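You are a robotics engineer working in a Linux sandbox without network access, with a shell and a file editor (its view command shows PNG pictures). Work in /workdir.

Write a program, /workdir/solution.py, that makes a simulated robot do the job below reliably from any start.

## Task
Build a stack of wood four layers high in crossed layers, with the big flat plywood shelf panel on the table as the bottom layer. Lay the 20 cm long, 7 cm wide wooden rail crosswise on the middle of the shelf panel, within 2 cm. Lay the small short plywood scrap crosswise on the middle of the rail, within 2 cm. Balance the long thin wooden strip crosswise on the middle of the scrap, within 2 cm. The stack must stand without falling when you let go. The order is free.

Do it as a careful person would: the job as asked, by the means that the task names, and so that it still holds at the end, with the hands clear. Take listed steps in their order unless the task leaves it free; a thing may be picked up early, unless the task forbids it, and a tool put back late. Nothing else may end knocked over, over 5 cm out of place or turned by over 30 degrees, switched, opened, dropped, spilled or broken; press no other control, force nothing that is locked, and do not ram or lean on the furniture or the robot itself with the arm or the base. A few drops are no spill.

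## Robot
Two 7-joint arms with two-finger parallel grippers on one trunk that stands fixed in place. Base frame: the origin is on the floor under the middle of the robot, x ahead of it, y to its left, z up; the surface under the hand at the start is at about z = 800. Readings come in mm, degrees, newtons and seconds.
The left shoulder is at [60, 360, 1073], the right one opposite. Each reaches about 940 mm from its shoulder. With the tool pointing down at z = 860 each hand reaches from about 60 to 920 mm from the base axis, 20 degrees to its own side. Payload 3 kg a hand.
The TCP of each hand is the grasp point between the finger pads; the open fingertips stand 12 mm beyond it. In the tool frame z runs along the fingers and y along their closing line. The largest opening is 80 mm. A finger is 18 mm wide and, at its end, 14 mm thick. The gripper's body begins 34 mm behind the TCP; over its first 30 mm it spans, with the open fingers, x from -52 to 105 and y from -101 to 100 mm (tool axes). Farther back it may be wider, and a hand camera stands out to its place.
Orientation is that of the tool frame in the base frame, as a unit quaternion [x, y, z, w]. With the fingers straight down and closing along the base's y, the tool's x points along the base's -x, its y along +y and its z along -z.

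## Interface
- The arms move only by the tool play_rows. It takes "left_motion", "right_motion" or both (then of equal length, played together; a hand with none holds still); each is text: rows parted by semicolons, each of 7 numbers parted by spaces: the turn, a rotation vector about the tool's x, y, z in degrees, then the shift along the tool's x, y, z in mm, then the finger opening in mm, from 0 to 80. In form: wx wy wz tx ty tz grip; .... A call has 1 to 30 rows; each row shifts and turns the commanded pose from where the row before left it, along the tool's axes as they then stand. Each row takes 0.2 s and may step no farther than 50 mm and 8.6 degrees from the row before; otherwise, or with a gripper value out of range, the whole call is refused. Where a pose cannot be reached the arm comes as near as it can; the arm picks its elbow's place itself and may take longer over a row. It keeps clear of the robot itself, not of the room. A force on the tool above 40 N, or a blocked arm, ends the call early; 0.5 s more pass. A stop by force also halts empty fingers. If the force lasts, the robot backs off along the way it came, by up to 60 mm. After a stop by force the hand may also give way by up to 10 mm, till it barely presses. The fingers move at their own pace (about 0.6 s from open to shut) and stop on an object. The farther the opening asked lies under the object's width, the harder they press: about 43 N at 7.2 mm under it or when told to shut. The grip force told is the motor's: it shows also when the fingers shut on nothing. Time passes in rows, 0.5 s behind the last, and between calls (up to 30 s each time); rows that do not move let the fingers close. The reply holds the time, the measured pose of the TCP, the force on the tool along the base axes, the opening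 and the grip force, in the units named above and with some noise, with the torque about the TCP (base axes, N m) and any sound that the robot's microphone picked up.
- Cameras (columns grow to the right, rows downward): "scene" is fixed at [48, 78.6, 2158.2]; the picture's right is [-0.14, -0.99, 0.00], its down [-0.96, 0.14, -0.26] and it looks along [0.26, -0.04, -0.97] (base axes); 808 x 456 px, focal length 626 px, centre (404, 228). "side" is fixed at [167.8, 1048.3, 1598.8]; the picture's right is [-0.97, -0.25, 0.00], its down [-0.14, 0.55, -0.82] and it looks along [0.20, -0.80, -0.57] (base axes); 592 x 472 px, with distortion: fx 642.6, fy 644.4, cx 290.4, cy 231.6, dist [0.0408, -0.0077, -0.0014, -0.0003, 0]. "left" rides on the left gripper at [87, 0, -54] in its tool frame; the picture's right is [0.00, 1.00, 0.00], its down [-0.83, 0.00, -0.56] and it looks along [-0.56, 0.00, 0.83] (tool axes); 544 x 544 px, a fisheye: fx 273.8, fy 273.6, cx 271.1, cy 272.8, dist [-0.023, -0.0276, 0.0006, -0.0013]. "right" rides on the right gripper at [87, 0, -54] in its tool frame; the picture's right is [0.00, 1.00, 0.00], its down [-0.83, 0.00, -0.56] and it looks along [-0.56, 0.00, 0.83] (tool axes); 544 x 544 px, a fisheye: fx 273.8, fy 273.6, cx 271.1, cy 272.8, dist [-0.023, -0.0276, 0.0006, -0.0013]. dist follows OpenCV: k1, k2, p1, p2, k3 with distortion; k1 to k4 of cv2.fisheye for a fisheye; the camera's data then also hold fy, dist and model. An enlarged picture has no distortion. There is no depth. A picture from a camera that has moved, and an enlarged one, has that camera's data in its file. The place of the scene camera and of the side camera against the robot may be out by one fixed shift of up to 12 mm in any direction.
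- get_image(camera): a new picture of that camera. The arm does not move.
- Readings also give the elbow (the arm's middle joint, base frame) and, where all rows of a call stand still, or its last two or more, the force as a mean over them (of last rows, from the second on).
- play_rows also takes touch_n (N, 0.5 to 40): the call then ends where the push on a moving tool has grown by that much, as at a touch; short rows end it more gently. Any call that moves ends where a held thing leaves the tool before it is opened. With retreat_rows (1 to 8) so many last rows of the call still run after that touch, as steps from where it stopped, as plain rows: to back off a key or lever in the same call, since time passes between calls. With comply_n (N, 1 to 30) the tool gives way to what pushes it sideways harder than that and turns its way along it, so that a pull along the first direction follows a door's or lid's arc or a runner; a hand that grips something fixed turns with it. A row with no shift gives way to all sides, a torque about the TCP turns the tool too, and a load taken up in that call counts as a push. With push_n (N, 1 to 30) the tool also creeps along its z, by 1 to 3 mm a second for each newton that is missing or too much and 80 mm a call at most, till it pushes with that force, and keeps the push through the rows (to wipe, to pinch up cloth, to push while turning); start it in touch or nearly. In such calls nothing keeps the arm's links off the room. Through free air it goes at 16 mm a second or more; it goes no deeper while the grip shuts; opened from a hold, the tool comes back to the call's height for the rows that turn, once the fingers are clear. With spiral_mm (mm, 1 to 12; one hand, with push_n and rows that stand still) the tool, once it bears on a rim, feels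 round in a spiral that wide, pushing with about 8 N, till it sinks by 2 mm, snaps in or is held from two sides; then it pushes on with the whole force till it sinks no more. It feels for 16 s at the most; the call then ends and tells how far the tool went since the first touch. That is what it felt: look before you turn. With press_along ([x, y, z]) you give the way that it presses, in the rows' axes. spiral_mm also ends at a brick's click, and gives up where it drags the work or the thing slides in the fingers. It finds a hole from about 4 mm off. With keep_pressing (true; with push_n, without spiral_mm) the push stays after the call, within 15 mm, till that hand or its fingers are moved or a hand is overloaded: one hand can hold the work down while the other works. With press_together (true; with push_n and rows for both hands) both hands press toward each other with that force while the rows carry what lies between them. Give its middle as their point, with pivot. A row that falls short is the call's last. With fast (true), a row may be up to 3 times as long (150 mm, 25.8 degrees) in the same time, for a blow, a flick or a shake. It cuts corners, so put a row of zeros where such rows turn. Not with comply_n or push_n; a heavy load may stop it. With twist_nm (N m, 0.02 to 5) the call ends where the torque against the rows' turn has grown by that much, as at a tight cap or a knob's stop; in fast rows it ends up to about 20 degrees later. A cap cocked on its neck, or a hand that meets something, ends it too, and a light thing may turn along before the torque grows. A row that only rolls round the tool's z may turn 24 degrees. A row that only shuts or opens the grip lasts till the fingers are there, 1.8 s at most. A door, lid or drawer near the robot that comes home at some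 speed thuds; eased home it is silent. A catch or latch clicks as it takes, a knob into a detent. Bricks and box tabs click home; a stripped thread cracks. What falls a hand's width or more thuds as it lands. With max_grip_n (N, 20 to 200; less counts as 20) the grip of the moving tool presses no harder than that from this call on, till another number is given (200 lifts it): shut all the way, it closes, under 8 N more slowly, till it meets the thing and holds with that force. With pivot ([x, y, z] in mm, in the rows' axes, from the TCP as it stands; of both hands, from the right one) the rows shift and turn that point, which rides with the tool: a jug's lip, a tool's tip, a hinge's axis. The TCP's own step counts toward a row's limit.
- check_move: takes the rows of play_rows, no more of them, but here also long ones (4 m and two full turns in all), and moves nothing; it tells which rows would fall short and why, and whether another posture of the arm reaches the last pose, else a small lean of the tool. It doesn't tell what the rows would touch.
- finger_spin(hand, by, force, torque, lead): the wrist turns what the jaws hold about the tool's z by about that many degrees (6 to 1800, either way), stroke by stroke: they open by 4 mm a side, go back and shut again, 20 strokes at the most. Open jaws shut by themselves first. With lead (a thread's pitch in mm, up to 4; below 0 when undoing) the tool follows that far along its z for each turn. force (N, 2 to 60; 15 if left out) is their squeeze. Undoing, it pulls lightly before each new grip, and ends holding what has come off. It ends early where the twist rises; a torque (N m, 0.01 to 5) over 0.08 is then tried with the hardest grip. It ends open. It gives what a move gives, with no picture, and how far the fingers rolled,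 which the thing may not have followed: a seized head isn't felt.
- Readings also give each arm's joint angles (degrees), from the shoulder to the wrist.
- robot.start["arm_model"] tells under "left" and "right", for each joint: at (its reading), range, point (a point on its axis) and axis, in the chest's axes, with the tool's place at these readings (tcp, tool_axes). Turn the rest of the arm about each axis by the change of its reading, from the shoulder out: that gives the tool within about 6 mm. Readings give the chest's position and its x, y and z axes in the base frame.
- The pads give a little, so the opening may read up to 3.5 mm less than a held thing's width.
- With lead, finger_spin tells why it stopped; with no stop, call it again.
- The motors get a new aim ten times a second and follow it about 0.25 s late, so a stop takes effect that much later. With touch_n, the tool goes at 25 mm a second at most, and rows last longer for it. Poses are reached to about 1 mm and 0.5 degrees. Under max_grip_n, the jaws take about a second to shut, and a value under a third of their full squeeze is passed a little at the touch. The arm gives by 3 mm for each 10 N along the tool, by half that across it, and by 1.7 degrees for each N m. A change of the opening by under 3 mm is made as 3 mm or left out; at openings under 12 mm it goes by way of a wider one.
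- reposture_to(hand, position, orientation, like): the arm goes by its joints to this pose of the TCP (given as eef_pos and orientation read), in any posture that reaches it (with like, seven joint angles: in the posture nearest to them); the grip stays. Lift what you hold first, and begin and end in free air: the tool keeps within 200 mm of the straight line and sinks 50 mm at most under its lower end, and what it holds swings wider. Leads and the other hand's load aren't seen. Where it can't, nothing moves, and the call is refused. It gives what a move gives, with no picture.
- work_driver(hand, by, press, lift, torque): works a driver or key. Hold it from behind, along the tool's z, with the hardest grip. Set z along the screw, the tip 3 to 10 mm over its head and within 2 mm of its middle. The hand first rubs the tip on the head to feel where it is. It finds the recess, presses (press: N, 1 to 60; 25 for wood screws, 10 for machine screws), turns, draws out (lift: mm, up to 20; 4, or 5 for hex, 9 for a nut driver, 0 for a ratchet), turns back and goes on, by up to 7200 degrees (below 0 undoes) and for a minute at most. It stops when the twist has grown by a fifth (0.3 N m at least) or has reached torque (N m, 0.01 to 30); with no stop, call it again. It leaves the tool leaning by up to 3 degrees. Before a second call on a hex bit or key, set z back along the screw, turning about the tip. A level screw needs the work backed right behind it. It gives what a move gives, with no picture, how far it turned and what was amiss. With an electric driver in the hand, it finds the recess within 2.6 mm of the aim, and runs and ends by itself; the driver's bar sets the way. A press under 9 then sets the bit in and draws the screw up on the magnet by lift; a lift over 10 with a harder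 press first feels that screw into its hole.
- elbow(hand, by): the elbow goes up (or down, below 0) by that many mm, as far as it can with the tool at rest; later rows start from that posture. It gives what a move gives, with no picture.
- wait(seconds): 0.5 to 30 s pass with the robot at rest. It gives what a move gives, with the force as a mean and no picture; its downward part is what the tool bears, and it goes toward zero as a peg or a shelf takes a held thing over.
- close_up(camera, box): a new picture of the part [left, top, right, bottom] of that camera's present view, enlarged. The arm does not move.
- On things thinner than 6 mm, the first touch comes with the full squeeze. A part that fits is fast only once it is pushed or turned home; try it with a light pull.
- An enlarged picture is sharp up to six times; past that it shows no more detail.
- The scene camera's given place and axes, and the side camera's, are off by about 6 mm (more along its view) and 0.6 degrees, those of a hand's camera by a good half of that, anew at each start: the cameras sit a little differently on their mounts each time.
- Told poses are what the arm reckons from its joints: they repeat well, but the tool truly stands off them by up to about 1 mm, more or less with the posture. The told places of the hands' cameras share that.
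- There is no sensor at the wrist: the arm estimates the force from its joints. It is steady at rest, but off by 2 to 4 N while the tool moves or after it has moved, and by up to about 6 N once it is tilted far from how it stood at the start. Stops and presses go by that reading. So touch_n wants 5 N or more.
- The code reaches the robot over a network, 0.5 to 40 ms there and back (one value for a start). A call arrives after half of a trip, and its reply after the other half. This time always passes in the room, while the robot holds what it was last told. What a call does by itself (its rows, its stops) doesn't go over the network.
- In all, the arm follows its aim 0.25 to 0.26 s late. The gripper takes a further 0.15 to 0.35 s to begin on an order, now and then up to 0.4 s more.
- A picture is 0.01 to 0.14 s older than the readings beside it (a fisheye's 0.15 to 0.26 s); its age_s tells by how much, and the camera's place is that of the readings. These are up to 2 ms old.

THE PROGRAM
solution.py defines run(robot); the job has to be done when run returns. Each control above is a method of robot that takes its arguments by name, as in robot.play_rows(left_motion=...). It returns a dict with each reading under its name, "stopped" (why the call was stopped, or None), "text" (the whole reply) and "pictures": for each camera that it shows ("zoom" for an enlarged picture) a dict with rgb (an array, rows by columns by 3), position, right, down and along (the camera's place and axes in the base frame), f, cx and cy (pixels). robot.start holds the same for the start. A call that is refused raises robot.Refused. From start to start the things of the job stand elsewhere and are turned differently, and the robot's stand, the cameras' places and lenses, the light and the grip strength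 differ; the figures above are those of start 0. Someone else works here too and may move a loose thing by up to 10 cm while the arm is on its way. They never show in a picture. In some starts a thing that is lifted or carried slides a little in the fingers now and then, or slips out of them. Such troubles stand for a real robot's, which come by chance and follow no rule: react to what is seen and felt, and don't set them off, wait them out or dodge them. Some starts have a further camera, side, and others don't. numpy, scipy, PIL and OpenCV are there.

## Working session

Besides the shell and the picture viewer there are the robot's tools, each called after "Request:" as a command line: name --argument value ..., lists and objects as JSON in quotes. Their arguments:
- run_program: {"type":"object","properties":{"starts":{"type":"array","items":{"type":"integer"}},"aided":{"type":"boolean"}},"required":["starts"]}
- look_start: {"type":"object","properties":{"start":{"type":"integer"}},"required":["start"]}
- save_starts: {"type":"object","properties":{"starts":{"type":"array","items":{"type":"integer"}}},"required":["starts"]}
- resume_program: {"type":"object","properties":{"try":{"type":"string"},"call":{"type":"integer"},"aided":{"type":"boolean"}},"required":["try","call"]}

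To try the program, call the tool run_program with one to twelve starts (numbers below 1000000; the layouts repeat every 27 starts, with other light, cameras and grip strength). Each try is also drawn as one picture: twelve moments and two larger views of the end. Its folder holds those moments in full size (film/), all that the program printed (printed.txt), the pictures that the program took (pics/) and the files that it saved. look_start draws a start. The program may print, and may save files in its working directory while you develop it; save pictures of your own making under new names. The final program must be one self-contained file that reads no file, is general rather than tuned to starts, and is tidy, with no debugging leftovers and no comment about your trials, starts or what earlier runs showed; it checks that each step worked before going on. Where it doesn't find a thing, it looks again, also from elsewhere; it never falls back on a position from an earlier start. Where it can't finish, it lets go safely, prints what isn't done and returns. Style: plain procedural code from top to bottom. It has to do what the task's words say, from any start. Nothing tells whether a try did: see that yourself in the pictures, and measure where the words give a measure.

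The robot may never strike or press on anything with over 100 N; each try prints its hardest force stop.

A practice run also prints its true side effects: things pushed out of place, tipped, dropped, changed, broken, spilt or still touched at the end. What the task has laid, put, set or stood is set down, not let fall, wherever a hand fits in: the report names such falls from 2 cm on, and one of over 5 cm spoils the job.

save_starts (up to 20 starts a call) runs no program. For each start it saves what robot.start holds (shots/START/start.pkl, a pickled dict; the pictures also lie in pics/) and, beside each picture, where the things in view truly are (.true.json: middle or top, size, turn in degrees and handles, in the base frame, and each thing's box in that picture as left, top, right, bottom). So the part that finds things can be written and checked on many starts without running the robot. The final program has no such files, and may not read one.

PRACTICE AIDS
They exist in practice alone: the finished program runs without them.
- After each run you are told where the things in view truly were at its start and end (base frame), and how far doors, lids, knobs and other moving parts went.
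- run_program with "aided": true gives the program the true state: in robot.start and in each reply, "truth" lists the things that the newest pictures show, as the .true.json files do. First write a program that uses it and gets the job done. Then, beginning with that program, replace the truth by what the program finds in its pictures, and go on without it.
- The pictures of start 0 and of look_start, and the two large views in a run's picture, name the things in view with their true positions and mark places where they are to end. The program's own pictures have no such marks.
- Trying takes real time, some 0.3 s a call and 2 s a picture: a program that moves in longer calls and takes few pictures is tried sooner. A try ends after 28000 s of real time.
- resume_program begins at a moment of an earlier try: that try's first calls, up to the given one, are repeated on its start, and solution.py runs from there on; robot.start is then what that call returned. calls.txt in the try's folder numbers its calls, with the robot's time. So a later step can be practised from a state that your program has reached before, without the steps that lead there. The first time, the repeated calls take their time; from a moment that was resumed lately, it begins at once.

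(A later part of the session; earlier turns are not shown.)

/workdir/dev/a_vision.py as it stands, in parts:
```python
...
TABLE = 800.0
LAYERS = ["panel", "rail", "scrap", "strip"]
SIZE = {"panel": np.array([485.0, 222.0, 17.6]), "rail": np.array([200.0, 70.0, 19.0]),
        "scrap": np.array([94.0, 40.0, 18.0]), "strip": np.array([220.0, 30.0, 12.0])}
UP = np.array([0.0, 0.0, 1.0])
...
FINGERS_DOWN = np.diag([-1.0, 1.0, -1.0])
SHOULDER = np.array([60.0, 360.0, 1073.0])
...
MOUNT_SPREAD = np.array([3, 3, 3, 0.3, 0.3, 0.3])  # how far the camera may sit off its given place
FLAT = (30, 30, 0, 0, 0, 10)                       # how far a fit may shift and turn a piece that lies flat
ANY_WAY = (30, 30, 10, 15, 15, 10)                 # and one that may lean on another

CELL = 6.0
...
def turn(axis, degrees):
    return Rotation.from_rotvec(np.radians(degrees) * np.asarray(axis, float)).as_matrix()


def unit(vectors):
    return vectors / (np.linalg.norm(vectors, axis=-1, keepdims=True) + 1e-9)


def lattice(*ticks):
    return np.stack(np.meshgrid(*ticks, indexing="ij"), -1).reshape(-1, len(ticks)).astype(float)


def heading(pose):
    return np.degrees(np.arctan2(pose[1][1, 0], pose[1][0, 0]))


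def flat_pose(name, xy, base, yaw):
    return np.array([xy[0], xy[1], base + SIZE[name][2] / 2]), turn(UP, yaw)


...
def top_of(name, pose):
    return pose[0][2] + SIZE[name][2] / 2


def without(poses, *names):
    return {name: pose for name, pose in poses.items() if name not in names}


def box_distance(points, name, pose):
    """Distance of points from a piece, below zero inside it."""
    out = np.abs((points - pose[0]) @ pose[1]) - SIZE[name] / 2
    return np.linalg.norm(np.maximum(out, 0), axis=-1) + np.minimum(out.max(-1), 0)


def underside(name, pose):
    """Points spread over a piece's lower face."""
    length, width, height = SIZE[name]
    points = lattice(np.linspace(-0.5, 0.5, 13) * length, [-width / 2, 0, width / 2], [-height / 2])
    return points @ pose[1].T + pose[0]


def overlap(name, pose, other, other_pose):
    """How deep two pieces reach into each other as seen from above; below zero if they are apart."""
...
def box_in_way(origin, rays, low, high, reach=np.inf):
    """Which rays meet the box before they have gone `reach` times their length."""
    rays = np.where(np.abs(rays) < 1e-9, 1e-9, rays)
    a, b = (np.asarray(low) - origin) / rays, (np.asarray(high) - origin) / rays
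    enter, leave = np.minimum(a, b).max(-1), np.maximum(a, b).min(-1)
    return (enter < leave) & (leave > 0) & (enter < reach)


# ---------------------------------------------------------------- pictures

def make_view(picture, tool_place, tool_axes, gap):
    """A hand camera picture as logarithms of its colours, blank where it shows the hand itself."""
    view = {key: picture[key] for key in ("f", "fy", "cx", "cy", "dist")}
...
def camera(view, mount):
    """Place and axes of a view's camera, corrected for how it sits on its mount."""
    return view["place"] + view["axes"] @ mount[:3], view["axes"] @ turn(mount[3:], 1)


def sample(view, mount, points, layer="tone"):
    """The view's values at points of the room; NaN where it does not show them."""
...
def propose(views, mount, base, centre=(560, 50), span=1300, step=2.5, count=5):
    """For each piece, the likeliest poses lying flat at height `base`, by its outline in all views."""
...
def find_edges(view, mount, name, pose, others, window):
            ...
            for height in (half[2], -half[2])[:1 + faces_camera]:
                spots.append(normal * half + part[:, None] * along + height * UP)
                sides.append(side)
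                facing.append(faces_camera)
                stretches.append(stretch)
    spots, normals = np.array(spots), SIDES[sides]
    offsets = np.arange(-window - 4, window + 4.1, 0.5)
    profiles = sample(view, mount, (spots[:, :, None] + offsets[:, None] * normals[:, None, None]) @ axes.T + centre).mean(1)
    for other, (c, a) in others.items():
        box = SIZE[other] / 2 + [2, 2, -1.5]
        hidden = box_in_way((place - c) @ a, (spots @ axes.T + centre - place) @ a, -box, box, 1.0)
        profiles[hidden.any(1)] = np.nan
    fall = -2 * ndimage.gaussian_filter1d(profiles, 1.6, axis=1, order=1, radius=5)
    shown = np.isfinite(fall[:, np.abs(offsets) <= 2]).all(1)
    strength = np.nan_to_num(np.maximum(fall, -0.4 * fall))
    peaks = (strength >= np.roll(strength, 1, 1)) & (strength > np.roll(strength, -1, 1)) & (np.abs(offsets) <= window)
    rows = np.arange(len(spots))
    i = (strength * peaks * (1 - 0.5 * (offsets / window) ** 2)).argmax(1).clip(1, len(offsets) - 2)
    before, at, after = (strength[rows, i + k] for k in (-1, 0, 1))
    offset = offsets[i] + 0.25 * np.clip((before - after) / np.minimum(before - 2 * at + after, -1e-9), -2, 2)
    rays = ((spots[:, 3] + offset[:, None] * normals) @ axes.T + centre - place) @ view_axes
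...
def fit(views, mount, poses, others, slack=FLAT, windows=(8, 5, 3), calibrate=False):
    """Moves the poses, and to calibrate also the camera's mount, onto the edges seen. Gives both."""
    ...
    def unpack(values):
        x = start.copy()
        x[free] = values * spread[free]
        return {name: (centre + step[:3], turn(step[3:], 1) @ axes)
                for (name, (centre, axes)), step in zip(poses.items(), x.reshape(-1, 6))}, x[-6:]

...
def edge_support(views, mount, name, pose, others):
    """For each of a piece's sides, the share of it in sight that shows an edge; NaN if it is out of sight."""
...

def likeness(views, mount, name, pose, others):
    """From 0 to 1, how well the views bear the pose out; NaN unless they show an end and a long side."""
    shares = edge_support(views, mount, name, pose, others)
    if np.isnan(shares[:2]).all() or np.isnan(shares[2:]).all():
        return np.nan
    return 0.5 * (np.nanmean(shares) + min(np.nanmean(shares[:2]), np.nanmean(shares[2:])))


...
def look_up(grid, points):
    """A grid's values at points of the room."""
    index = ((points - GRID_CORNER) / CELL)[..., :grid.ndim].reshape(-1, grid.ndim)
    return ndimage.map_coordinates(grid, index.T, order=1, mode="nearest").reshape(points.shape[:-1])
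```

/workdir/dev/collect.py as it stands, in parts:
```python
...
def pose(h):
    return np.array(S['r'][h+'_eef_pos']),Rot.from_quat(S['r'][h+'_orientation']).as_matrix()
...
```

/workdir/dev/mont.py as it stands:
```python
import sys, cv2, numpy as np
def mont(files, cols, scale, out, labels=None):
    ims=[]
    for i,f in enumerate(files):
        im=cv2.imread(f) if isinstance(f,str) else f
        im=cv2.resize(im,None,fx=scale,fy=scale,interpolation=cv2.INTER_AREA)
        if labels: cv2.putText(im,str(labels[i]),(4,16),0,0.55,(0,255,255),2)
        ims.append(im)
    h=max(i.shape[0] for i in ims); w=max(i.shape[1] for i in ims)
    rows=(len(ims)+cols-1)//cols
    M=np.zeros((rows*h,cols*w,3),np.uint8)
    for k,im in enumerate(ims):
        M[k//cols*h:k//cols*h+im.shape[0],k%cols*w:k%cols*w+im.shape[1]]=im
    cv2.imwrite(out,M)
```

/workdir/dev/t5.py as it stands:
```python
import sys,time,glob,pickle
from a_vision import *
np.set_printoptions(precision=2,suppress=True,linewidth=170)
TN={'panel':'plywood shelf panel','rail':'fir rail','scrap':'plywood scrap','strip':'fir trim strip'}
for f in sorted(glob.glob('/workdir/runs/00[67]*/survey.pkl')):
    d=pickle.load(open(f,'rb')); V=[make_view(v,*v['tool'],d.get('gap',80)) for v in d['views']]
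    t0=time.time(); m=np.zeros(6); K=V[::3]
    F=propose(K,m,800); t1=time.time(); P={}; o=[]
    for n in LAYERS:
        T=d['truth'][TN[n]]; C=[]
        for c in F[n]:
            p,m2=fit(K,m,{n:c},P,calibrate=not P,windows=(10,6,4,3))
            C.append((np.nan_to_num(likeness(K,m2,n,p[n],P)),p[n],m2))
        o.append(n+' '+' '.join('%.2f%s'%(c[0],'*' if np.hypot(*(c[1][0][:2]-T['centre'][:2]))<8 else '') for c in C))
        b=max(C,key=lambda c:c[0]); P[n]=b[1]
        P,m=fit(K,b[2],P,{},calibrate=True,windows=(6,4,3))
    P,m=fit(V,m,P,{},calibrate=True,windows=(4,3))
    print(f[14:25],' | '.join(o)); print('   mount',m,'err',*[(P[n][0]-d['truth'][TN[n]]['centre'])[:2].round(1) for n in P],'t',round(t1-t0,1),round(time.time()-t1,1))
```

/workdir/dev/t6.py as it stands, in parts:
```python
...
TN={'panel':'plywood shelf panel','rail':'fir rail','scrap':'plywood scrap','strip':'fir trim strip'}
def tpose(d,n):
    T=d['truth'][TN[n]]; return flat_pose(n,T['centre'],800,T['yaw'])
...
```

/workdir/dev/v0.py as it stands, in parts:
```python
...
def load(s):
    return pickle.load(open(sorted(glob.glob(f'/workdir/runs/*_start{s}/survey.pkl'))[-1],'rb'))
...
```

View /workdir/dev/m1.png

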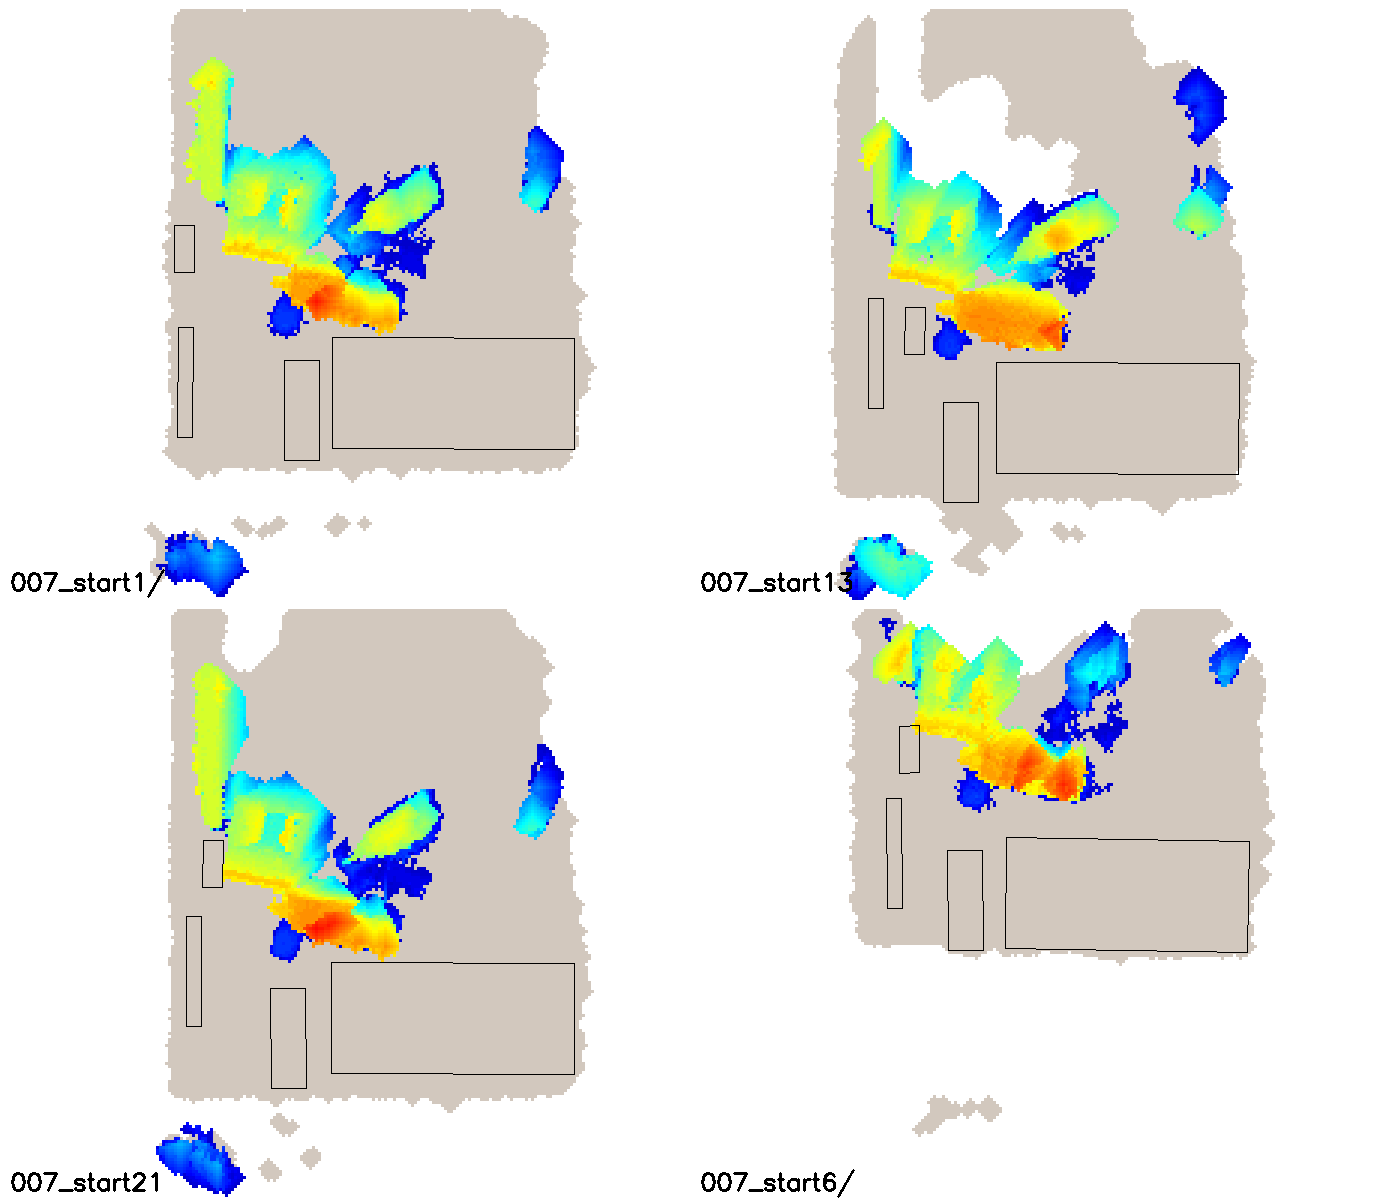

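```bash
cd /workdir/dev; cat > t7.py <<'E'
import sys,time,glob,pickle
from a_vision import *
from t6 import TN,tpose
np.set_printoptions(precision=2,suppress=True,linewidth=170)
def face(V,m,n,p):
    L,W,H=SIZE[n]
    pts=lattice(np.linspace(-1,1,15)*(L/2-7),np.linspace(-1,1,5)*(W/2-7),[H/2])@p[1].T+p[0]
    return np.array([sample(v,m,pts,'colour') for v in V])
import warnings; warnings.simplefilter('ignore')
for f in sorted(glob.glob('/workdir/runs/00[67]*/survey.pkl')):
    d=pickle.load(open(f,'rb')); V=[make_view(v,*v['tool'],d.get('gap',80)) for v in d['views']]
    P={n:tpose(d,n) for n in LAYERS}
    K=V[::3]
    P,m=fit(K,np.zeros(6),P,{},calibrate=True,windows=(8,5,3))
    F=propose(K,m,800)
    ref=np.nanmedian(face(K,m,'panel',P['panel']),(0,1))
    print(f[14:25],ref)
    for n in LAYERS[1:]:
        for c in F[n]:
            p=fit(K,m,{n:c},without(P,n),windows=(10,6,4,3))[0][n]
            l=likeness(K,m,n,p,without(P,n))
            ok=np.hypot(*(p[0][:2]-P[n][0][:2]))<8
            ov=max(overlap(n,p,o,P[o]) for o in without(P,n))
            if ok or (l>0.5):
                c=face(K,m,n,p)-ref
                cm=np.nanmedian(c,0)
                print('  ',n,'*' if ok else ' ',p[0][:2].round(),'l %.2f ov %.0f'%(l,ov),edge_support(K,m,n,p,without(P,n)),'g',np.nanmedian(c[...,1],1),'r-g %.2f b-g %.2f'%(np.nanmedian(cm[:,0]-cm[:,1]),np.nanmedian(cm[:,2]-cm[:,1])),'sd',np.nanstd(c[...,1],1))
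E
python t7.py
```

```text
006_start2/ [5.25 5.21 5.11]
   rail * [412. 324.] l 0.98 ov -44 [1.   1.   0.95 1.  ] g [ 0.04  0.13  0.05 -0.05] r-g 0.02 b-g -0.06 sd [0.09 0.06 0.08 0.09]
   rail   [ 306. -541.] l 0.67 ov -140 [1.   1.   0.27 0.84] g [  nan -1.21   nan   nan] r-g -0.05 b-g 0.00 sd [nan 0.3 nan nan]
   rail   [412. 305.] l 0.61 ov -61 [0.83 0.75 0.53 0.56] g [ 0.02  0.11  0.02 -0.09] r-g 0.03 b-g -0.07 sd [0.42 0.52 0.45 0.42]
   scrap * [638. 303.] l 1.00 ov -79 [1.   1.   0.99 1.  ] g [ 0.06  0.13  0.09 -0.04] r-g -0.01 b-g -0.03 sd [0.02 0.01 0.02 0.02]
   scrap   [907. -92.] l 0.67 ov -340 [0.33 1.   0.36 1.  ] g [  nan   nan -1.07 -0.72] r-g -0.07 b-g 0.10 sd [ nan  nan 0.44 0.09]
   scrap   [543. 112.] l 0.56 ov 2 [0.7  0.42 0.6  0.57] g [-0.88 -0.66 -0.75 -1.09] r-g 0.16 b-g -0.12 sd [0.22 0.15 0.17 0.19]
   strip * [521. 417.] l 0.85 ov -44 [0.89 1.   0.63 1.  ] g [0.12 0.17 0.14 0.07] r-g -0.01 b-g -0.00 sd [0.01 0.01 0.01 0.02]
   strip   [425. 261.] l 0.56 ov 25 [ nan 1.   0.33 0.62] g [-0.5  -0.57 -0.52 -0.64] r-g 0.17 b-g -0.13 sd [0.36 0.38 0.39 0.36]
   strip   [796. -23.] l 0.56 ov -169 [0.69 0.97 0.5  0.44] g [-0.5  -0.66 -0.24 -0.4 ] r-g 0.09 b-g -0.06 sd [0.45 0.74 0.39 0.37]
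006_start21 [5.31 5.18 5.06]
   rail * [320. 160.] l 0.90 ov -51 [1.   0.74 1.   1.  ] g [ 0.07  0.05 -0.03 -0.11] r-g 0.03 b-g -0.07 sd [0.09 0.09 0.09 0.1 ]
   rail   [321. 138.] l 0.55 ov -7 [0.54 0.55 0.54 0.59] g [-0.03 -0.04 -0.07 -0.23] r-g 0.05 b-g -0.09 sd [0.44 0.52 0.43 0.47]
   rail   [ 255. -557.] l 0.74 ov -111 [1.   0.75 0.79 0.6 ] g [  nan -1.25   nan   nan] r-g -0.06 b-g 0.01 sd [ nan 0.32  nan  nan]
   scrap * [669. 312.] l 0.94 ov -58 [0.88 1.   1.   0.9 ] g [0.18 0.17 0.15 0.04] r-g -0.02 b-g -0.02 sd [0.02 0.22 0.02 0.02]
   scrap   [533.  16.] l 0.55 ov -30 [0.52 0.53 0.71 0.57] g [-0.11 -0.2  -0.26 -0.28] r-g 0.04 b-g -0.05 sd [0.26 0.11 0.2  0.17]
   scrap   [264. 177.] l 0.53 ov 39 [0.28 0.67 0.95 0.44] g [ 0.1   0.08 -0.01 -0.06] r-g 0.02 b-g -0.06 sd [0.11 0.1  0.11 0.11]
   scrap   [455. 158.] l 0.53 ov -10 [0.74 0.27 0.62 0.58] g [-0.38 -0.38 -0.45 -0.59] r-g 0.19 b-g -0.14 sd [0.1  0.13 0.1  0.1 ]
   scrap   [ 122. -567.] l 0.69 ov -119 [0.91 0.5  0.8  0.56] g [  nan -1.35   nan   nan] r-g -0.18 b-g 0.20 sd [ nan 0.23  nan  nan]
   strip * [454. 349.] l 1.00 ov -58 [1.   1.   0.99 1.  ] g [0.19 0.19 0.16 0.06] r-g -0.01 b-g -0.01 sd [0.01 0.01 0.02 0.02]
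006_start6/ [5.08 5.01 4.93]
   rail * [597. 187.] l 0.93 ov -44 [1.   0.82 1.   1.  ] g [ 0.08  0.08  0.02 -0.19] r-g 0.02 b-g -0.06 sd [0.09 0.08 0.08 0.1 ]
   rail   [1022.  176.] l 0.59 ov -63 [0.54 1.   0.73 0.32] g [ 0.05 -0.11  0.03 -0.21] r-g -0.05 b-g 0.10 sd [0.27 0.47 0.36 0.26]
   scrap * [898. 298.] l 0.84 ov -50 [0.74 0.85 0.95 1.  ] g [ 0.17  0.16  0.11 -0.08] r-g -0.02 b-g -0.00 sd [0.02 0.02 0.02 0.03]
   scrap   [880.  33.] l 0.65 ov -120 [0.75 0.54 0.71 0.65] g [  nan -0.28 -0.47 -0.74] r-g 0.07 b-g -0.07 sd [ nan 0.33 0.2  0.33]
   scrap   [856. -32.] l 0.66 ov -86 [0.93 0.74 0.66 0.55] g [  nan -0.53 -1.02 -0.71] r-g 0.08 b-g -0.07 sd [ nan 0.5  0.44 0.28]
   scrap   [1019.  228.] l 0.53 ov -211 [0.69 0.32 0.89 0.34] g [ 0.13  0.11  0.08 -0.16] r-g -0.06 b-g 0.11 sd [0.04 0.09 0.11 0.23]
   strip * [691. 328.] l 0.99 ov -50 [0.99 1.   0.97 1.  ] g [ 0.18  0.17  0.13 -0.04] r-g -0.02 b-g -0.00 sd [0.02 0.02 0.02 0.03]
007_start1/ [5.31 5.24 5.19]
   rail * [376. 133.] l 1.00 ov -26 [1. 1. 1. 1.] g [ 0.03 -0.03 -0.04 -0.42] r-g 0.03 b-g -0.07 sd [0.11 0.1  0.04 0.12]
   rail   [376. 116.] l 0.75 ov -8 [0.88 0.83 0.67 0.77] g [ 0.02 -0.05 -0.03 -0.43] r-g 0.04 b-g -0.07 sd [0.73 0.76 0.52 0.39]
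   rail   [774. 170.] l 0.57 ov -72 [0.68 0.38 0.79 0.6 ] g [-0.21 -0.01  0.01 -0.37] r-g -0.05 b-g 0.09 sd [0.31 0.26 0.34 0.46]
   rail   [624. -48.] l 0.60 ov 1 [0.63 0.65 0.57 0.6 ] g [-0.78 -0.89 -0.61 -0.55] r-g 0.06 b-g -0.04 sd [0.47 0.45 0.45 0.65]
   rail   [377. 155.] l 0.54 ov -24 [0.64 0.62 0.45 0.58] g [-0.03 -0.12 -0.03 -0.45] r-g 0.05 b-g -0.08 sd [0.22 0.15 0.1  0.23]
   scrap   [704. -73.] l 0.80 ov -153 [0.83 0.78 0.89 0.69] g [-0.85 -0.61 -1.05   nan] r-g -0.04 b-g -0.01 sd [0.39 0.34 0.6   nan]
   scrap * [699. 367.] l 0.89 ov -110 [0.89 1.   0.78 0.97] g [-0.02 -0.08 -0.11 -0.36] r-g 0.02 b-g -0.05 sd [0.03 0.02 0.03 0.03]
   scrap   [705. -10.] l 0.70 ov -154 [0.57 0.82 0.84 0.6 ] g [-0.61 -0.27 -0.81 -1.02] r-g 0.03 b-g 0.00 sd [0.5  0.41 0.65 0.03]
   scrap   [684. -44.] l 0.69 ov -114 [0.74 0.62 0.58 0.89] g [-0.64 -0.83 -0.66   nan] r-g 0.07 b-g -0.08 sd [0.51 0.52 0.29  nan]
   strip * [431. 366.] l 1.00 ov -110 [1. 1. 1. 1.] g [ 0.15  0.07  0.02 -0.27] r-g 0.02 b-g -0.04 sd [0.06 0.07 0.05 0.06]
   strip   [366. 133.] l 0.76 ov 72 [0.64  nan 1.   1.  ] g [-0.02 -0.1  -0.07 -0.44] r-g 0.04 b-g -0.08 sd [0.44 0.2  0.03 0.39]
   strip   [752. 166.] l 0.59 ov -71 [0.62 0.48 0.78 0.58] g [-0.29 -0.09 -0.27 -0.47] r-g -0.03 b-g 0.06 sd [0.25 0.26 0.24 0.41]
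   strip   [836. 113.] l 0.57 ov -179 [0.88 0.29 0.54 0.6 ] g [ 0.12 -0.04 -0.63 -0.43] r-g -0.07 b-g 0.10 sd [0.13 0.11 0.88 0.49]
   strip   [788. 160.] l 0.58 ov -78 [0.69 0.7  0.67 0.42] g [-0.2  -0.01  0.05  0.14] r-g -0.07 b-g 0.08 sd [0.28 0.38 0.36 0.6 ]
007_start13 [5.1  5.03 4.98]
   rail * [291. 195.] l 1.00 ov -36 [1. 1. 1. 1.] g [ 0.18  0.05  0.1  -0.24] r-g 0.02 b-g -0.06 sd [0.1  0.09 0.09 0.11]
   rail   [291. 169.] l 0.54 ov -9 [0.78 0.83 0.31 0.6 ] g [ 0.07 -0.07 -0.02 -0.37] r-g 0.04 b-g -0.07 sd [0.63 0.59 0.62 0.75]
   rail   [433. 234.] l 0.56 ov -7 [0.75 0.68 0.42 0.58] g [-0.21 -0.3  -0.27 -0.64] r-g 0.16 b-g -0.11 sd [0.13 0.16 0.14 0.15]
   rail   [589. 299.] l 0.54 ov 42 [0.75 0.38 0.61 0.46] g [-0.03 -0.04 -0.1  -0.49] r-g 0.08 b-g -0.06 sd [0.21 0.3  0.22 0.24]
   scrap * [536. 287.] l 0.98 ov -43 [1.   1.   0.99 0.95] g [ 0.22  0.1   0.16 -0.15] r-g -0.02 b-g -0.02 sd [0.02 0.02 0.02 0.03]
   scrap   [741. 175.] l 0.52 ov -152 [0.52 0.4  0.67 0.68] g [-0.17 -0.2   0.07  0.02] r-g -0.06 b-g 0.06 sd [0.33 0.17 0.4  0.01]
   strip * [489. 365.] l 0.97 ov -43 [0.95 1.   0.93 1.  ] g [ 0.29  0.16  0.22 -0.04] r-g -0.02 b-g -0.01 sd [0.02 0.01 0.02 0.03]
   strip   [209. 115.] l 0.60 ov 32 [ nan 0.66 0.42 0.76] g [-0.63 -0.14   nan -2.09] r-g -0.08 b-g 0.08 sd [0.64 0.31  nan 0.88]
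007_start21 [5.32 5.2  5.08]
   rail * [320. 160.] l 1.00 ov -51 [1. 1. 1. 1.] g [ 0.06  0.11  0.03 -0.14] r-g 0.03 b-g -0.07 sd [0.09 0.07 0.04 0.09]
   rail   [321. 140.] l 0.54 ov -9 [0.51 0.65 0.53 0.54] g [-0.04  0.03  0.04 -0.24] r-g 0.05 b-g -0.09 sd [0.44 0.52 0.04 0.47]
   rail   [611.  32.] l 0.52 ov -85 [0.65 0.38 0.53 0.51] g [-0.4  -0.85 -0.36 -0.66] r-g 0.09 b-g -0.05 sd [0.39 0.56 0.45 0.31]
   scrap * [670. 311.] l 0.92 ov -59 [0.88 1.   0.96 0.88] g [0.17 0.22 0.15 0.01] r-g -0.02 b-g -0.01 sd [0.01 0.01 0.06 0.02]
   scrap   [651. -71.] l 0.52 ov -153 [0.56 0.39 0.79 0.54] g [-0.51 -0.49 -0.56 -0.71] r-g 0.19 b-g -0.27 sd [0.46 0.31 0.36 0.  ]
   scrap   [525.   4.] l 0.55 ov -22 [0.45 0.59 0.76 0.54] g [-0.16 -0.21 -0.23 -0.24] r-g 0.05 b-g 0.02 sd [0.47 0.49 0.13 0.09]
   strip * [454. 349.] l 0.96 ov -59 [0.96 1.   0.9  1.  ] g [0.19 0.24 0.14 0.03] r-g -0.01 b-g -0.01 sd [0.01 0.01 0.02 0.02]
   strip   [316. 183.] l 0.72 ov 27 [0.6  0.73 1.    nan] g [ 0.01  0.09 -0.03 -0.2 ] r-g 0.05 b-g -0.08 sd [0.19 0.12 0.1  0.2 ]
007_start6/ [5.02 4.95 4.88]
   rail * [598. 187.] l 0.80 ov -44 [0.76 0.74 0.95 0.97] g [ 0.14  0.14  0.07 -0.14] r-g 0.01 b-g -0.06 sd [0.09 0.07 0.06 0.1 ]
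   rail   [598. 164.] l 0.55 ov -20 [0.61 0.68 0.6  0.43] g [ 0.02  0.05 -0.   -0.25] r-g 0.04 b-g -0.08 sd [0.37 0.45 0.41 0.44]
   rail   [755. -15.] l 0.56 ov 2 [0.71 0.36 0.74 0.5 ] g [-0.42 -0.46 -0.44 -0.78] r-g 0.16 b-g -0.13 sd [0.34 0.17 0.14 0.15]
   scrap * [904. 297.] l 0.59 ov -55 [0.15 0.81 0.86 1.  ] g [  nan  0.23  0.16 -0.02] r-g -0.03 b-g -0.02 sd [ nan 0.02 0.02 0.03]
   scrap   [848.   2.] l 0.51 ov -102 [0.49 0.69 0.65 0.32] g [-0.19 -0.23 -0.26 -0.52] r-g 0.07 b-g -0.11 sd [0.07 0.18 0.22 0.16]
   scrap   [ 381. -334.] l 0.63 ov -65 [0.5  0.67 0.77 0.77] g [-0.95   nan   nan -1.22] r-g 0.02 b-g -0.09 sd [0.13  nan  nan 0.24]
   scrap   [850. -31.] l 0.63 ov -78 [0.75 0.62 0.6  0.62] g [-0.25 -0.46 -0.38 -0.6 ] r-g 0.08 b-g -0.10 sd [0.33 0.4  0.41 0.21]
   strip * [691. 327.] l 0.74 ov -49 [0.66 0.67 0.91 1.  ] g [ 0.23  0.24  0.18 -0.  ] r-g -0.02 b-g -0.02 sd [0.02 0.02 0.02 0.03]
   strip   [577. 168.] l 0.53 ov 40 [ nan 0.68 0.54 0.46] g [ 0.13  0.14  0.05 -0.16] r-g 0.01 b-g -0.06 sd [0.18 0.08 0.07 0.3 ]
```

```bash
cd /workdir/dev; python - <<'E'
s=open('a_vision.py').read()
s=s.replace('''FLAT = (30, 30, 0, 0, 0, 10)                       # how far a fit may shift and turn a piece that lies flat
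ANY_WAY = (30, 30, 10, 15, 15, 10)                 # and one that may lean on another
''','''FLAT = (30, 30, 0, 0, 0, 10)                       # how far a fit may shift and turn a piece that lies flat,
ANY_WAY = (30, 30, 10, 15, 15, 10)                 # one that may lean on another,
HELD = (20, 1, 4, 0.5, 6, 0.5)                     # and one between the fingers
''')
s=s.replace('''

# ---------------------------------------------------------------- pictures
''','''

def hidden(eye, points, poses):
    """Which points lie behind a piece, as seen from the eye."""
    covered = np.zeros(points.shape[:-1], bool)
    for name, (centre, axes) in poses.items():
        box = SIZE[name] / 2 + [2, 2, -1.5]
        covered |= box_in_way((eye - centre) @ axes, (points - eye) @ axes, -box, box, 1.0)
    return covered


# ---------------------------------------------------------------- pictures
''')
s=s.replace('''    for other, (c, a) in others.items():
        box = SIZE[other] / 2 + [2, 2, -1.5]
        hidden = box_in_way((place - c) @ a, (spots @ axes.T + centre - place) @ a, -box, box, 1.0)
        profiles[hidden.any(1)] = np.nan
''','''    profiles[hidden(place, spots @ axes.T + centre, others).any(1)] = np.nan
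''')
s=s.replace('''{name: (centre + step[:3], turn(step[3:], 1) @ axes)''','''{name: (centre + axes @ step[:3], axes @ turn(step[3:], 1))''')
s=s.replace('''def likeness(views''','''def plainness(views, mount, name, pose, others):
    """From 0 to 1, how far the piece's top is of one tone, and paler than the bare bench round it."""
    half, spread = SIZE[name] / 2, lattice(np.linspace(-1, 1, 15), np.linspace(-1, 1, 5), [1])
    top = (spread * (half - [7, 7, 0])) @ pose[1].T + pose[0]
    around = (spread[np.abs(spread[:, :2]).max(1) == 1] * (half + 25)) @ pose[1].T + pose[0]
    around[:, 2] = TABLE
    marks, weights = [0.0], [1e-9]
    for view in views:
        eye = camera(view, mount)[0]
        face, bench = (sample(view, mount, points)[~hidden(eye, points, {**others, **itself})]
                       for points, itself in ((top, {}), (around, {name: pose})))
        face, bench = face[np.isfinite(face)], bench[np.isfinite(bench)]
        if len(face) > 5:
            paler = len(bench) < 12 or np.percentile(face, 75) > np.percentile(bench, 35) + 0.15
            marks.append(np.mean(np.abs(face - np.median(face)) < 0.3) * (1.0 if paler else 0.5))
            weights.append(len(face))
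    return np.average(marks, weights=weights)


def likeness(views''')
s=s.replace('''    return 0.5 * (np.nanmean(shares) + min(np.nanmean(shares[:2]), np.nanmean(shares[2:])))
''','''    outline = 0.5 * (np.nanmean(shares) + min(np.nanmean(shares[:2]), np.nanmean(shares[2:])))
    return outline * plainness(views, mount, name, pose, others)
''')
open('a_vision.py','w').write(s)
E
python t5.py
```

```text
006_start2/ panel 0.95* 0.37 0.55 0.25 0.31 | rail 0.88* 0.42 0.35 0.26 0.30 | scrap 1.00* 0.46 0.16 0.24 0.30 | strip 0.85* 0.34 0.41 0.00 0.15
   mount [ 0.78  0.46  6.55 -0.09  0.19  0.12] err [-1.6 -0.4] [-1.1 -0.9] [-1.4 -1.5] [-0.9 -1.4] t 2.5 3.7
006_start21 panel 0.96* 0.33 0.20 0.26 0.31 | rail 0.87* 0.34 0.41 0.21 0.31 | scrap 0.93* 0.48 0.52 0.47 0.49 | strip 1.00* 0.00 0.00 0.15 0.19
   mount [ 1.53 -0.32  3.2   0.01 -0.12  0.05] err [-0.1  1.2] [-0.3  0.1] [-1.1 -0.1] [-0.4  0.3] t 2.6 4.0
006_start6/ panel 0.72* 0.33 0.70* 0.43 0.11 | rail 0.93* 0.30 0.31 0.33 0.29 | scrap 0.81* 0.52 0.56 0.41 0.28 | strip 0.99* 0.33 0.25 0.33 0.44
   mount [ 5.3   0.06 -4.42 -0.3  -0.16 -0.29] err [-0.2  2.4] [-0.2  0.9] [-1.5  0.8] [-0.8  0.9] t 2.8 4.4
007_start1/ panel 0.98* 0.27 0.34 0.37 0.22 | rail 1.00* 0.62 0.38 0.28 0.42 | scrap 0.34 0.85* 0.42 0.24 0.44 | strip 1.00* 0.39 0.00 0.33 0.00
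   mount [-4.24 -0.15 -2.54  0.12  0.1  -0.21] err [-0.2 -0. ] [ 0.  -0.6] [ 0.7 -0.6] [0.4 0. ] t 2.7 3.6
007_start13 panel 1.00* 0.30 0.21 0.31 0.33 | rail 0.94* 0.24 0.35 0.53 0.39 | scrap 0.98* 0.34 0.39 0.31 0.42 | strip 0.97* 0.00 0.33 0.32 0.32
   mount [ 2.28  0.36  2.39 -0.3  -0.15 -0.25] err [0.2 1.5] [0.1 0.3] [-0.3  0. ] [0.1 0. ] t 2.6 4.0
007_start21 panel 0.89* 0.48 0.21 0.20 0.28 | rail 0.87* 0.39 0.42 0.22 0.24 | scrap 0.92* 0.21 0.50 0.34 0.12 | strip 0.96* 0.00 0.32 0.32 0.30
   mount [ 0.46 -0.94  2.18 -0.11 -0.07  0.07] err [-0.1  1.1] [-0.2 -0.1] [-0.6  0. ] [-0.1  0.3] t 2.6 3.9
007_start6/ panel 0.68* 0.45 0.37 0.26 0.45 | rail 0.67* 0.26 0.40 0.38 0.22 | scrap 0.80* 0.23 0.43 0.43 0.44 | strip 0.72* 0.25 0.00 0.52 0.20
   mount [ 4.09  1.19 -4.37 -0.14 -0.07 -0.18] err [0.2 2. ] [-0.2  0.5] [-1.1  0.5] [-0.6  0.6] t 2.5 4.5
```

```bash
cd /workdir/dev; cat > b_plan.py <<'E'


# ---------------------------------------------------------------- room for the arm

# Balls (x, y, z, radius) that fill the gripper's body, its camera and the wrist, in the tool's axes.
PALM = np.vstack([lattice([-38, -9, 20], np.linspace(-89, 89, 7), [-47], [13]),
                  lattice([50, 71, 92], [-12, 12], [-47], [13]),
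                  lattice([0], np.linspace(-74, 74, 5), [-68, -105], [30]),
                  lattice([50, 80], [0], [-68], [26]),
                  lattice([0], [0], [-140, -175, -210, -245], [47])])
# Balls (back along the forearm, out to its bulging side, radius) from the wrist's middle.
FOREARM = np.array([[0, 0, 54], [0, 45, 52], [0, 82, 47], [60, 85, 45], [125, 75, 46], [190, 40, 52],
                    [250, 0, 58], [320, 0, 60]], float)
LEANS = np.array([-15.0, -10, -5, 0, 8, 16, 24])
CARRY_HEIGHT = 36.0
HOVER = 45.0
BEARABLE = 3.0  # the most strain that a pose may have


def hand_axes(hands):
    return Rotation.from_euler("ZYX", hands[..., 3:], degrees=True).as_matrix() @ FINGERS_DOWN


def bearing(places):
    return np.degrees(np.arctan2(places[..., 1] - SHOULDER[1], places[..., 0] - SHOULDER[0]))


def hand_pose(places, axes):
    """Hand poses for places and axes of the tool, with the yaw that the wrist can turn to."""
    angles = Rotation.from_matrix(axes @ FINGERS_DOWN).as_euler("ZYX", degrees=True)
    middle = bearing(places) - 45
    angles[..., 0] = (angles[..., 0] - middle + 180) % 360 - 180 + middle
    return np.concatenate([places, angles], -1)


def raised(hands, by):
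    return hands + np.multiply.outer(by, [0, 0, 1, 0, 0, 0])


def arm_posture(hands):
    """The arm with its elbow up: wrist, elbow, forearm and the angles of the last two joints."""
    axes = hand_axes(hands)
    fingers = axes[..., 2]
    hub = hands[:, :3] - 207 * fingers
    inward = unit(np.cross(fingers, np.cross((SHOULDER - hub) * [1, 1, 0], fingers)))
    offset = inward
    for _ in range(3):
        wrist = hub + 88 * offset
        reach = np.linalg.norm(wrist - SHOULDER, axis=1, keepdims=True)
        along = (wrist - SHOULDER) / reach
        above = unit(UP - along * along[:, 2:])
        angle = np.arccos(np.clip((393 ** 2 + reach ** 2 - 327 ** 2) / (2 * 393 * reach), -1, 1))
        back, to_elbow = (above * np.sin(a) - along * np.cos(a) for a in (angle + np.radians(12), angle))
        offset = unit(np.cross(fingers, np.cross(back, fingers)) + 0.1 * inward)
    twist = hands[:, 3] - bearing(hands)
    twist += (np.degrees(np.arctan2((offset * axes[..., 1]).sum(1), (offset * axes[..., 0]).sum(1))) - twist + 180) % 360 - 180
    return SimpleNamespace(axes=axes, wrist=wrist, reach=reach[:, 0], elbow=wrist + 393 * to_elbow, back=back,
                           side=np.cross(offset, fingers), twist=twist,
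                           bend=np.degrees(np.arctan2((back * inward).sum(1), -(back * fingers).sum(1))))


def finger_balls(gap):
    return np.array([[x, side * (gap / 2 + radius), z, radius] for side in (-1, 1)
                     for x, z, radius in ((-3, 5, 7.5), (3, 5, 7.5), (0, -4, 8.5), (0, -14, 11), (0, -26, 13))])


def shortfall(room, need, want):
    """Zero where there is the room wanted, one where there is just the room needed, then rising steeply."""
    return np.maximum((want - room) / (want - need), 0) ** 3


def strain(scene, hands, gap, poses, load=np.empty((0, 3)), close=True):
    """How hard each hand pose is on the arm's reach and on the room round it.

    `load` holds points of a held piece in the tool's axes. With `close`, the fingers may come near the pieces.
    """
    shape, hands = hands.shape[:-1], hands.reshape(-1, 6)
    arm = arm_posture(hands)
    balls = np.vstack([PALM, finger_balls(gap), np.column_stack([load, np.zeros(len(load))])])
    points = hands[:, None, :3] + balls[:, :3] @ arm.axes.transpose(0, 2, 1)
    forearm = arm.wrist[:, None] + FOREARM[:, :1] * arm.back[:, None] + FOREARM[:, 1:2] * arm.side[:, None]
    to_clutter = look_up(scene.clutter, points) - balls[:, 3]
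    to_forearm = look_up(scene.clutter, forearm) - FOREARM[:, 2]
    to_pieces = np.full(points.shape[:2], 99.0)
    low = points[..., 2] - balls[:, 3] < TABLE + 100
    for name, pose in poses.items():
        to_pieces[low] = np.minimum(to_pieces[low], box_distance(points[low], name, pose))
    to_pieces -= balls[:, 3]
    to_table = points[..., 2] - balls[:, 3] - TABLE
    body, tips = slice(len(PALM)), slice(len(PALM), None)
    total = (shortfall(to_clutter[:, body].min(1), 7, 30) + shortfall(to_forearm.min(1), 12, 45)
             + shortfall(to_clutter[:, tips].min(1), 2, 18)
             + shortfall(np.minimum(to_pieces, to_table)[:, body].min(1), 4, 10)
             + (shortfall(to_pieces[:, tips].min(1), 1, 6) if close else
                shortfall(np.minimum(to_pieces, to_table)[:, tips].min(1), 7, 15))
             + shortfall(-arm.reach, -706, -680) + shortfall(arm.reach, 222, 255) + shortfall(arm.bend, 10, 22)
             + shortfall(-np.abs(arm.twist + 45), -152, -135))
    return total.reshape(shape)


def reach_strain(scene, hands, gap, poses):
    """The strain of coming down to hand poses from above."""
    return np.max([strain(scene, raised(hands, by), gap, poses) for by in (0, HOVER / 2, HOVER)], 0)


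# ---------------------------------------------------------------- planning

def spread_out(waypoints, count):
    """Poses along paths of waypoints, `count` to each leg."""
    legs = np.diff(waypoints, axis=-2)[..., None, :]
    poses = waypoints[..., :-1, None, :] + legs * (np.arange(1, count + 1) / count)[:, None]
    return poses.reshape(*waypoints.shape[:-2], -1, 6)


def plan_path(scene, start, goal, gap, poses, load=np.empty((0, 3))):
    """Waypoints from start to goal, found by random search, or None. A load is kept low over the bench."""
    def costs(paths, count):
        hands = spread_out(paths, count)
        hard = np.minimum(strain(scene, hands, gap, poses, load, close=False), 60)
        steps = np.repeat(np.linalg.norm(np.diff(paths, axis=1) * [1, 1, 1, 2, 4, 4], axis=-1), count, 1) / count
        risk = 0
        if len(load):
            risk = (np.maximum(hands[..., 2] - min(start[2], goal[2]), 0) / 100
                    + shortfall(look_up(scene.bench, hands[..., :3]), 30, 80))
        return ((0.15 + hard + risk) * steps).sum(1) + 20 * hard.max(1), hard.max(1)

    best = np.linspace(start, goal, 5)
    allowed = strain(scene, best[[0, -1]], gap, poses, load, close=False).max()
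    if costs(best[None], 20)[1][0] <= min(allowed, 1) + 0.02:
        return best[-1:]
    spread = np.array([60, 60, 8, 25, 0, 0] if len(load) else [70, 70, 80, 25, 7, 4])
    for scale in np.concatenate([np.geomspace(1.5, 0.15, 9)] * 3).reshape(3, -1):
        for factor in scale:
            paths = np.tile(best, (70, 1, 1))
            noise = scene.random.normal(size=(69, 1, 6)) + scene.random.normal(size=(69, 3, 6))
            paths[1:, 1:4] += 0.7 * factor * spread * noise * (scene.random.random((69, 3, 1)) < 0.8)
            best = paths[costs(paths, 9)[0].argmin()]
        if costs(best[None], 30)[1][0] <= allowed + 1:
            return best[1:]
    return None


def opening(name):
    return min(SIZE[name][1] + 12, 80)


def holds_of(name):
    """The ways (lean, shift along its length) to hold a piece across its width."""
    return lattice(LEANS, np.linspace(-1, 1, 5) * {"rail": 36, "scrap": 24, "strip": 12}[name])


def grips(name, pose, holds):
    """The hand poses for holds on a piece, either way round, with the fingertips just above its foot."""
    lean = np.radians(holds[:, 0])
    height = 3 + 12 * np.cos(lean) + 9 * np.abs(np.sin(lean)) - SIZE[name][2] / 2
    places = np.column_stack([holds[:, 1], 0 * height, height])
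    leaning = turn(np.outer(holds[:, 0], [0, 1, 0]), 1) @ FINGERS_DOWN
    return np.array([hand_pose(pose[0] + places @ axes.T, axes @ leaning) for axes in (pose[1], pose[1] @ turn(UP, 180))])


def plan_grip(scene, poses, name, goal, hand):
    """The hold that suits both taking a piece and laying it at the goal."""
    holds, others = holds_of(name), without(poses, name)
    take, lay = grips(name, poses[name], holds), grips(name, goal, holds)
    hard = (reach_strain(scene, take, opening(name), others)[:, None]
            + reach_strain(scene, lay, opening(name), others)[None])
    effort = (np.abs(take[:, None, :, 3] - lay[None, :, :, 3]) + np.abs(take[:, None, :, 3] - hand[3])) / 2000
    cost = hard + effort + 0.08 * (holds[:, 0] / 15) ** 2 + 0.1 * (holds[:, 1] / holds[:, 1].max()) ** 2
    i, j, k = np.unravel_index(cost.argmin(), cost.shape)
    return SimpleNamespace(name=name, cost=cost[i, j, k], strain=hard[i, j, k], hand=take[i, k], gap=opening(name),
                           goal=goal, lay=lay[j, k], shift=None)


def free_runs(scene, poses, name):
    """The shifts along which a piece can slide without meeting anything or leaving the bench."""
    pose, runs = poses[name], []
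    points = underside(name, pose) + 10 * UP
    level = {other: p for other, p in without(poses, name).items() if top_of(other, p) > pose[0][2] - SIZE[name][2]}
    for angle in np.arange(0, 360, 22.5):
        for length in (8, 16, 28, 42, 60, 80, 105, 130):
            shift = turn(UP, angle)[:, 0] * length
            moved = (pose[0] + shift, pose[1])
            if (look_up(scene.clutter, points + shift).min() < min(look_up(scene.clutter, points).min() - 1, 10)
                    or look_up(scene.bench, moved[0]) < min(look_up(scene.bench, pose[0]) - 1, 55)
                    or any(overlap(name, moved, *o) > max(overlap(name, pose, *o) + 0.5, -8) for o in level.items())):
                break
            runs.append(shift)
    return runs


def presses(name, pose):
    """Hand poses with the shut fingertips on a piece's top, and what their lean and offset cost."""
    spots = lattice(np.array([-1, 0, 1]) * SIZE[name][0] / 5, np.arange(-180, 180, 15.0), [-20, -10, 0, 12, 24], [-12, 0, 12])
    hands = np.zeros((len(spots), 6))
    hands[:, 3:] = spots[:, 1:] + [heading(pose), 0, 0]
    axes = hand_axes(hands)
    tips = lattice([-9, 9], [-14, 14], [12]) @ axes.transpose(0, 2, 1)
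    places = pose[0] + np.outer(spots[:, 0], pose[1][:, 0]) + SIZE[name][2] / 2 * pose[1][:, 2]
    places -= 12 * axes[..., 2] * [1, 1, 0] + np.outer(tips[..., 2].min(1), UP)
    return hand_pose(places, axes), 0.1 * (spots[:, 2] / 20) ** 2 + 0.15 * (spots[:, 3] != 0) + 0.25 * (spots[:, 0] != 0)


def plan_slide(scene, poses, slid, name, goal, hand):
    """The slide of one piece after which the piece `name` is easiest to take, or None."""
    pose, others = poses[slid], without(poses, slid)
    hands, effort = presses(slid, pose)
    effort += np.abs(hands[:, 3] - hand[3]) / 2000
    first = np.argsort(strain(scene, hands, 0, others) + effort)[:40]
    hands, effort = hands[first], effort[first]
    hard = reach_strain(scene, hands, 0, others)
    options = [(plan_grip(scene, {**poses, slid: (pose[0] + shift, pose[1])}, name, goal, hand).cost
                + np.linalg.norm(shift) / 400, shift) for shift in free_runs(scene, poses, slid)]
    plans = []
    for cost, shift in sorted(options, key=lambda option: option[0])[:15]:
        way = np.append(shift, [0, 0, 0])
        worst = np.max([hard, strain(scene, hands + way / 2, 0, others), reach_strain(scene, hands + way, 0, others)], 0)
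        k = (worst + effort).argmin()
        plans.append(SimpleNamespace(name=slid, cost=cost + 0.5 * (worst[k] + effort[k]) + 0.3, strain=worst[k],
                                     hand=hands[k], gap=0, shift=shift))
    return min(plans, key=lambda plan: plan.cost, default=None)


def plan_step(scene, name, goal, hand, loose):
    """The next thing to do to bring a piece to its goal: take it, or first slide it or a loose neighbour."""
    poses = scene.poses
    plans = [plan_grip(scene, poses, name, goal, hand)]
    if plans[0].cost > 0.6:
        plans += [plan_slide(scene, poses, slid, name, goal, hand) for slid in loose
                  if overlap(slid, poses[slid], name, poses[name]) > -35]
    return min((plan for plan in plans if plan and plan.strain < BEARABLE), key=lambda plan: plan.cost, default=None)


def goal_of(name, poses):
    """Where a piece belongs: crosswise on the middle of the layer below."""
    below = LAYERS[LAYERS.index(name) - 1]
    return flat_pose(name, poses[below][0], top_of(below, poses[below]), heading(poses[below]) + 90)
E
cat > t8.py <<'E'
import sys,time,glob,pickle
exec(open('a_vision.py').read()+open('b_plan.py').read())
from mont import mont
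np.set_printoptions(precision=1,suppress=True,linewidth=170)
ims=[]
for s in (0,5,13,6):
  d=pickle.load(open(f'/workdir/shots/{s}/start.pkl','rb'))
  h=hand_pose(np.array(d['left_eef_pos']),Rotation.from_quat(d['left_orientation']).as_matrix())[None]
  a=arm_posture(h); print(h,a.elbow,d['left_elbow'],a.bend,a.twist,d['left_joint angles'])
  B=np.vstack([PALM,finger_balls(80)]); pts=h[0,:3]+B[:,:3]@a.axes[0].T
  pts=np.vstack([pts,a.wrist+FOREARM[:,:1]*a.back+FOREARM[:,1:2]*a.side]); rad=np.r_[B[:,3],FOREARM[:,2]]
  for cam in ('scene','side'):
    if cam not in d['pictures']: continue
    p=d['pictures'][cam]; im=cv2.resize(p['rgb'][...,::-1],None,fx=2,fy=2)
    c=(pts-p['position'])@np.array([p['right'],p['down'],p['along']]).T
    uv=(c[:,:2]/c[:,2:]*p['f']+[p['cx'],p['cy']])*2; r=rad/c[:,2]*p['f']*2
    m=np.zeros(im.shape[:2],'u1')
    for (u,v),rr in zip(uv,r): cv2.circle(m,(int(u),int(v)),int(rr),255,-1)
    im[cv2.Canny(m,50,100)>0]=(0,0,255)
    u,v=uv[len(PALM)-1].astype(int); v=max(v,200); u=max(u,250)
    ims.append(im[v-200:v+400,u-250:u+350])
mont(ims,3,0.9,'m1.png')
E
python t8.py
```

```text
[[ 508.   410.2 1021.2    0.     0.     0. ]] [[  69.2  361.  1399.9]] [70.2, 358.0, 1399.1] [52.1] [-6.4] [-9.0, -13.0, 2.6, 140.9, 0.7, 52.0, -7.0]
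[[496.3 483.4 995.7  -0.2   0.1  -0. ]] [[  84.3  366.9 1399. ]] [85.2, 365.8, 1399.0] [48.2] [-16.] [-16.4, -10.1, 0.7, 142.2, 0.1, 48.1, -16.1]
[[ 391.7  390.3 1083.9    0.     0.     0. ]] [[ -79.6  347.2 1368.4]] [-80.0, 354.9, 1367.9] [66.6] [-5.2] [-3.2, -40.1, -1.8, 153.5, -1.3, 66.6, -4.1]
[[ 520.3  393.9 1057.6    0.     0.     0. ]] [[  64.6  360.3 1400. ]] [65.1, 362.0, 1400.0] [57.9] [-4.2] [-3.2, -13.8, -1.0, 136.0, -0.3, 57.8, -4.0]
```

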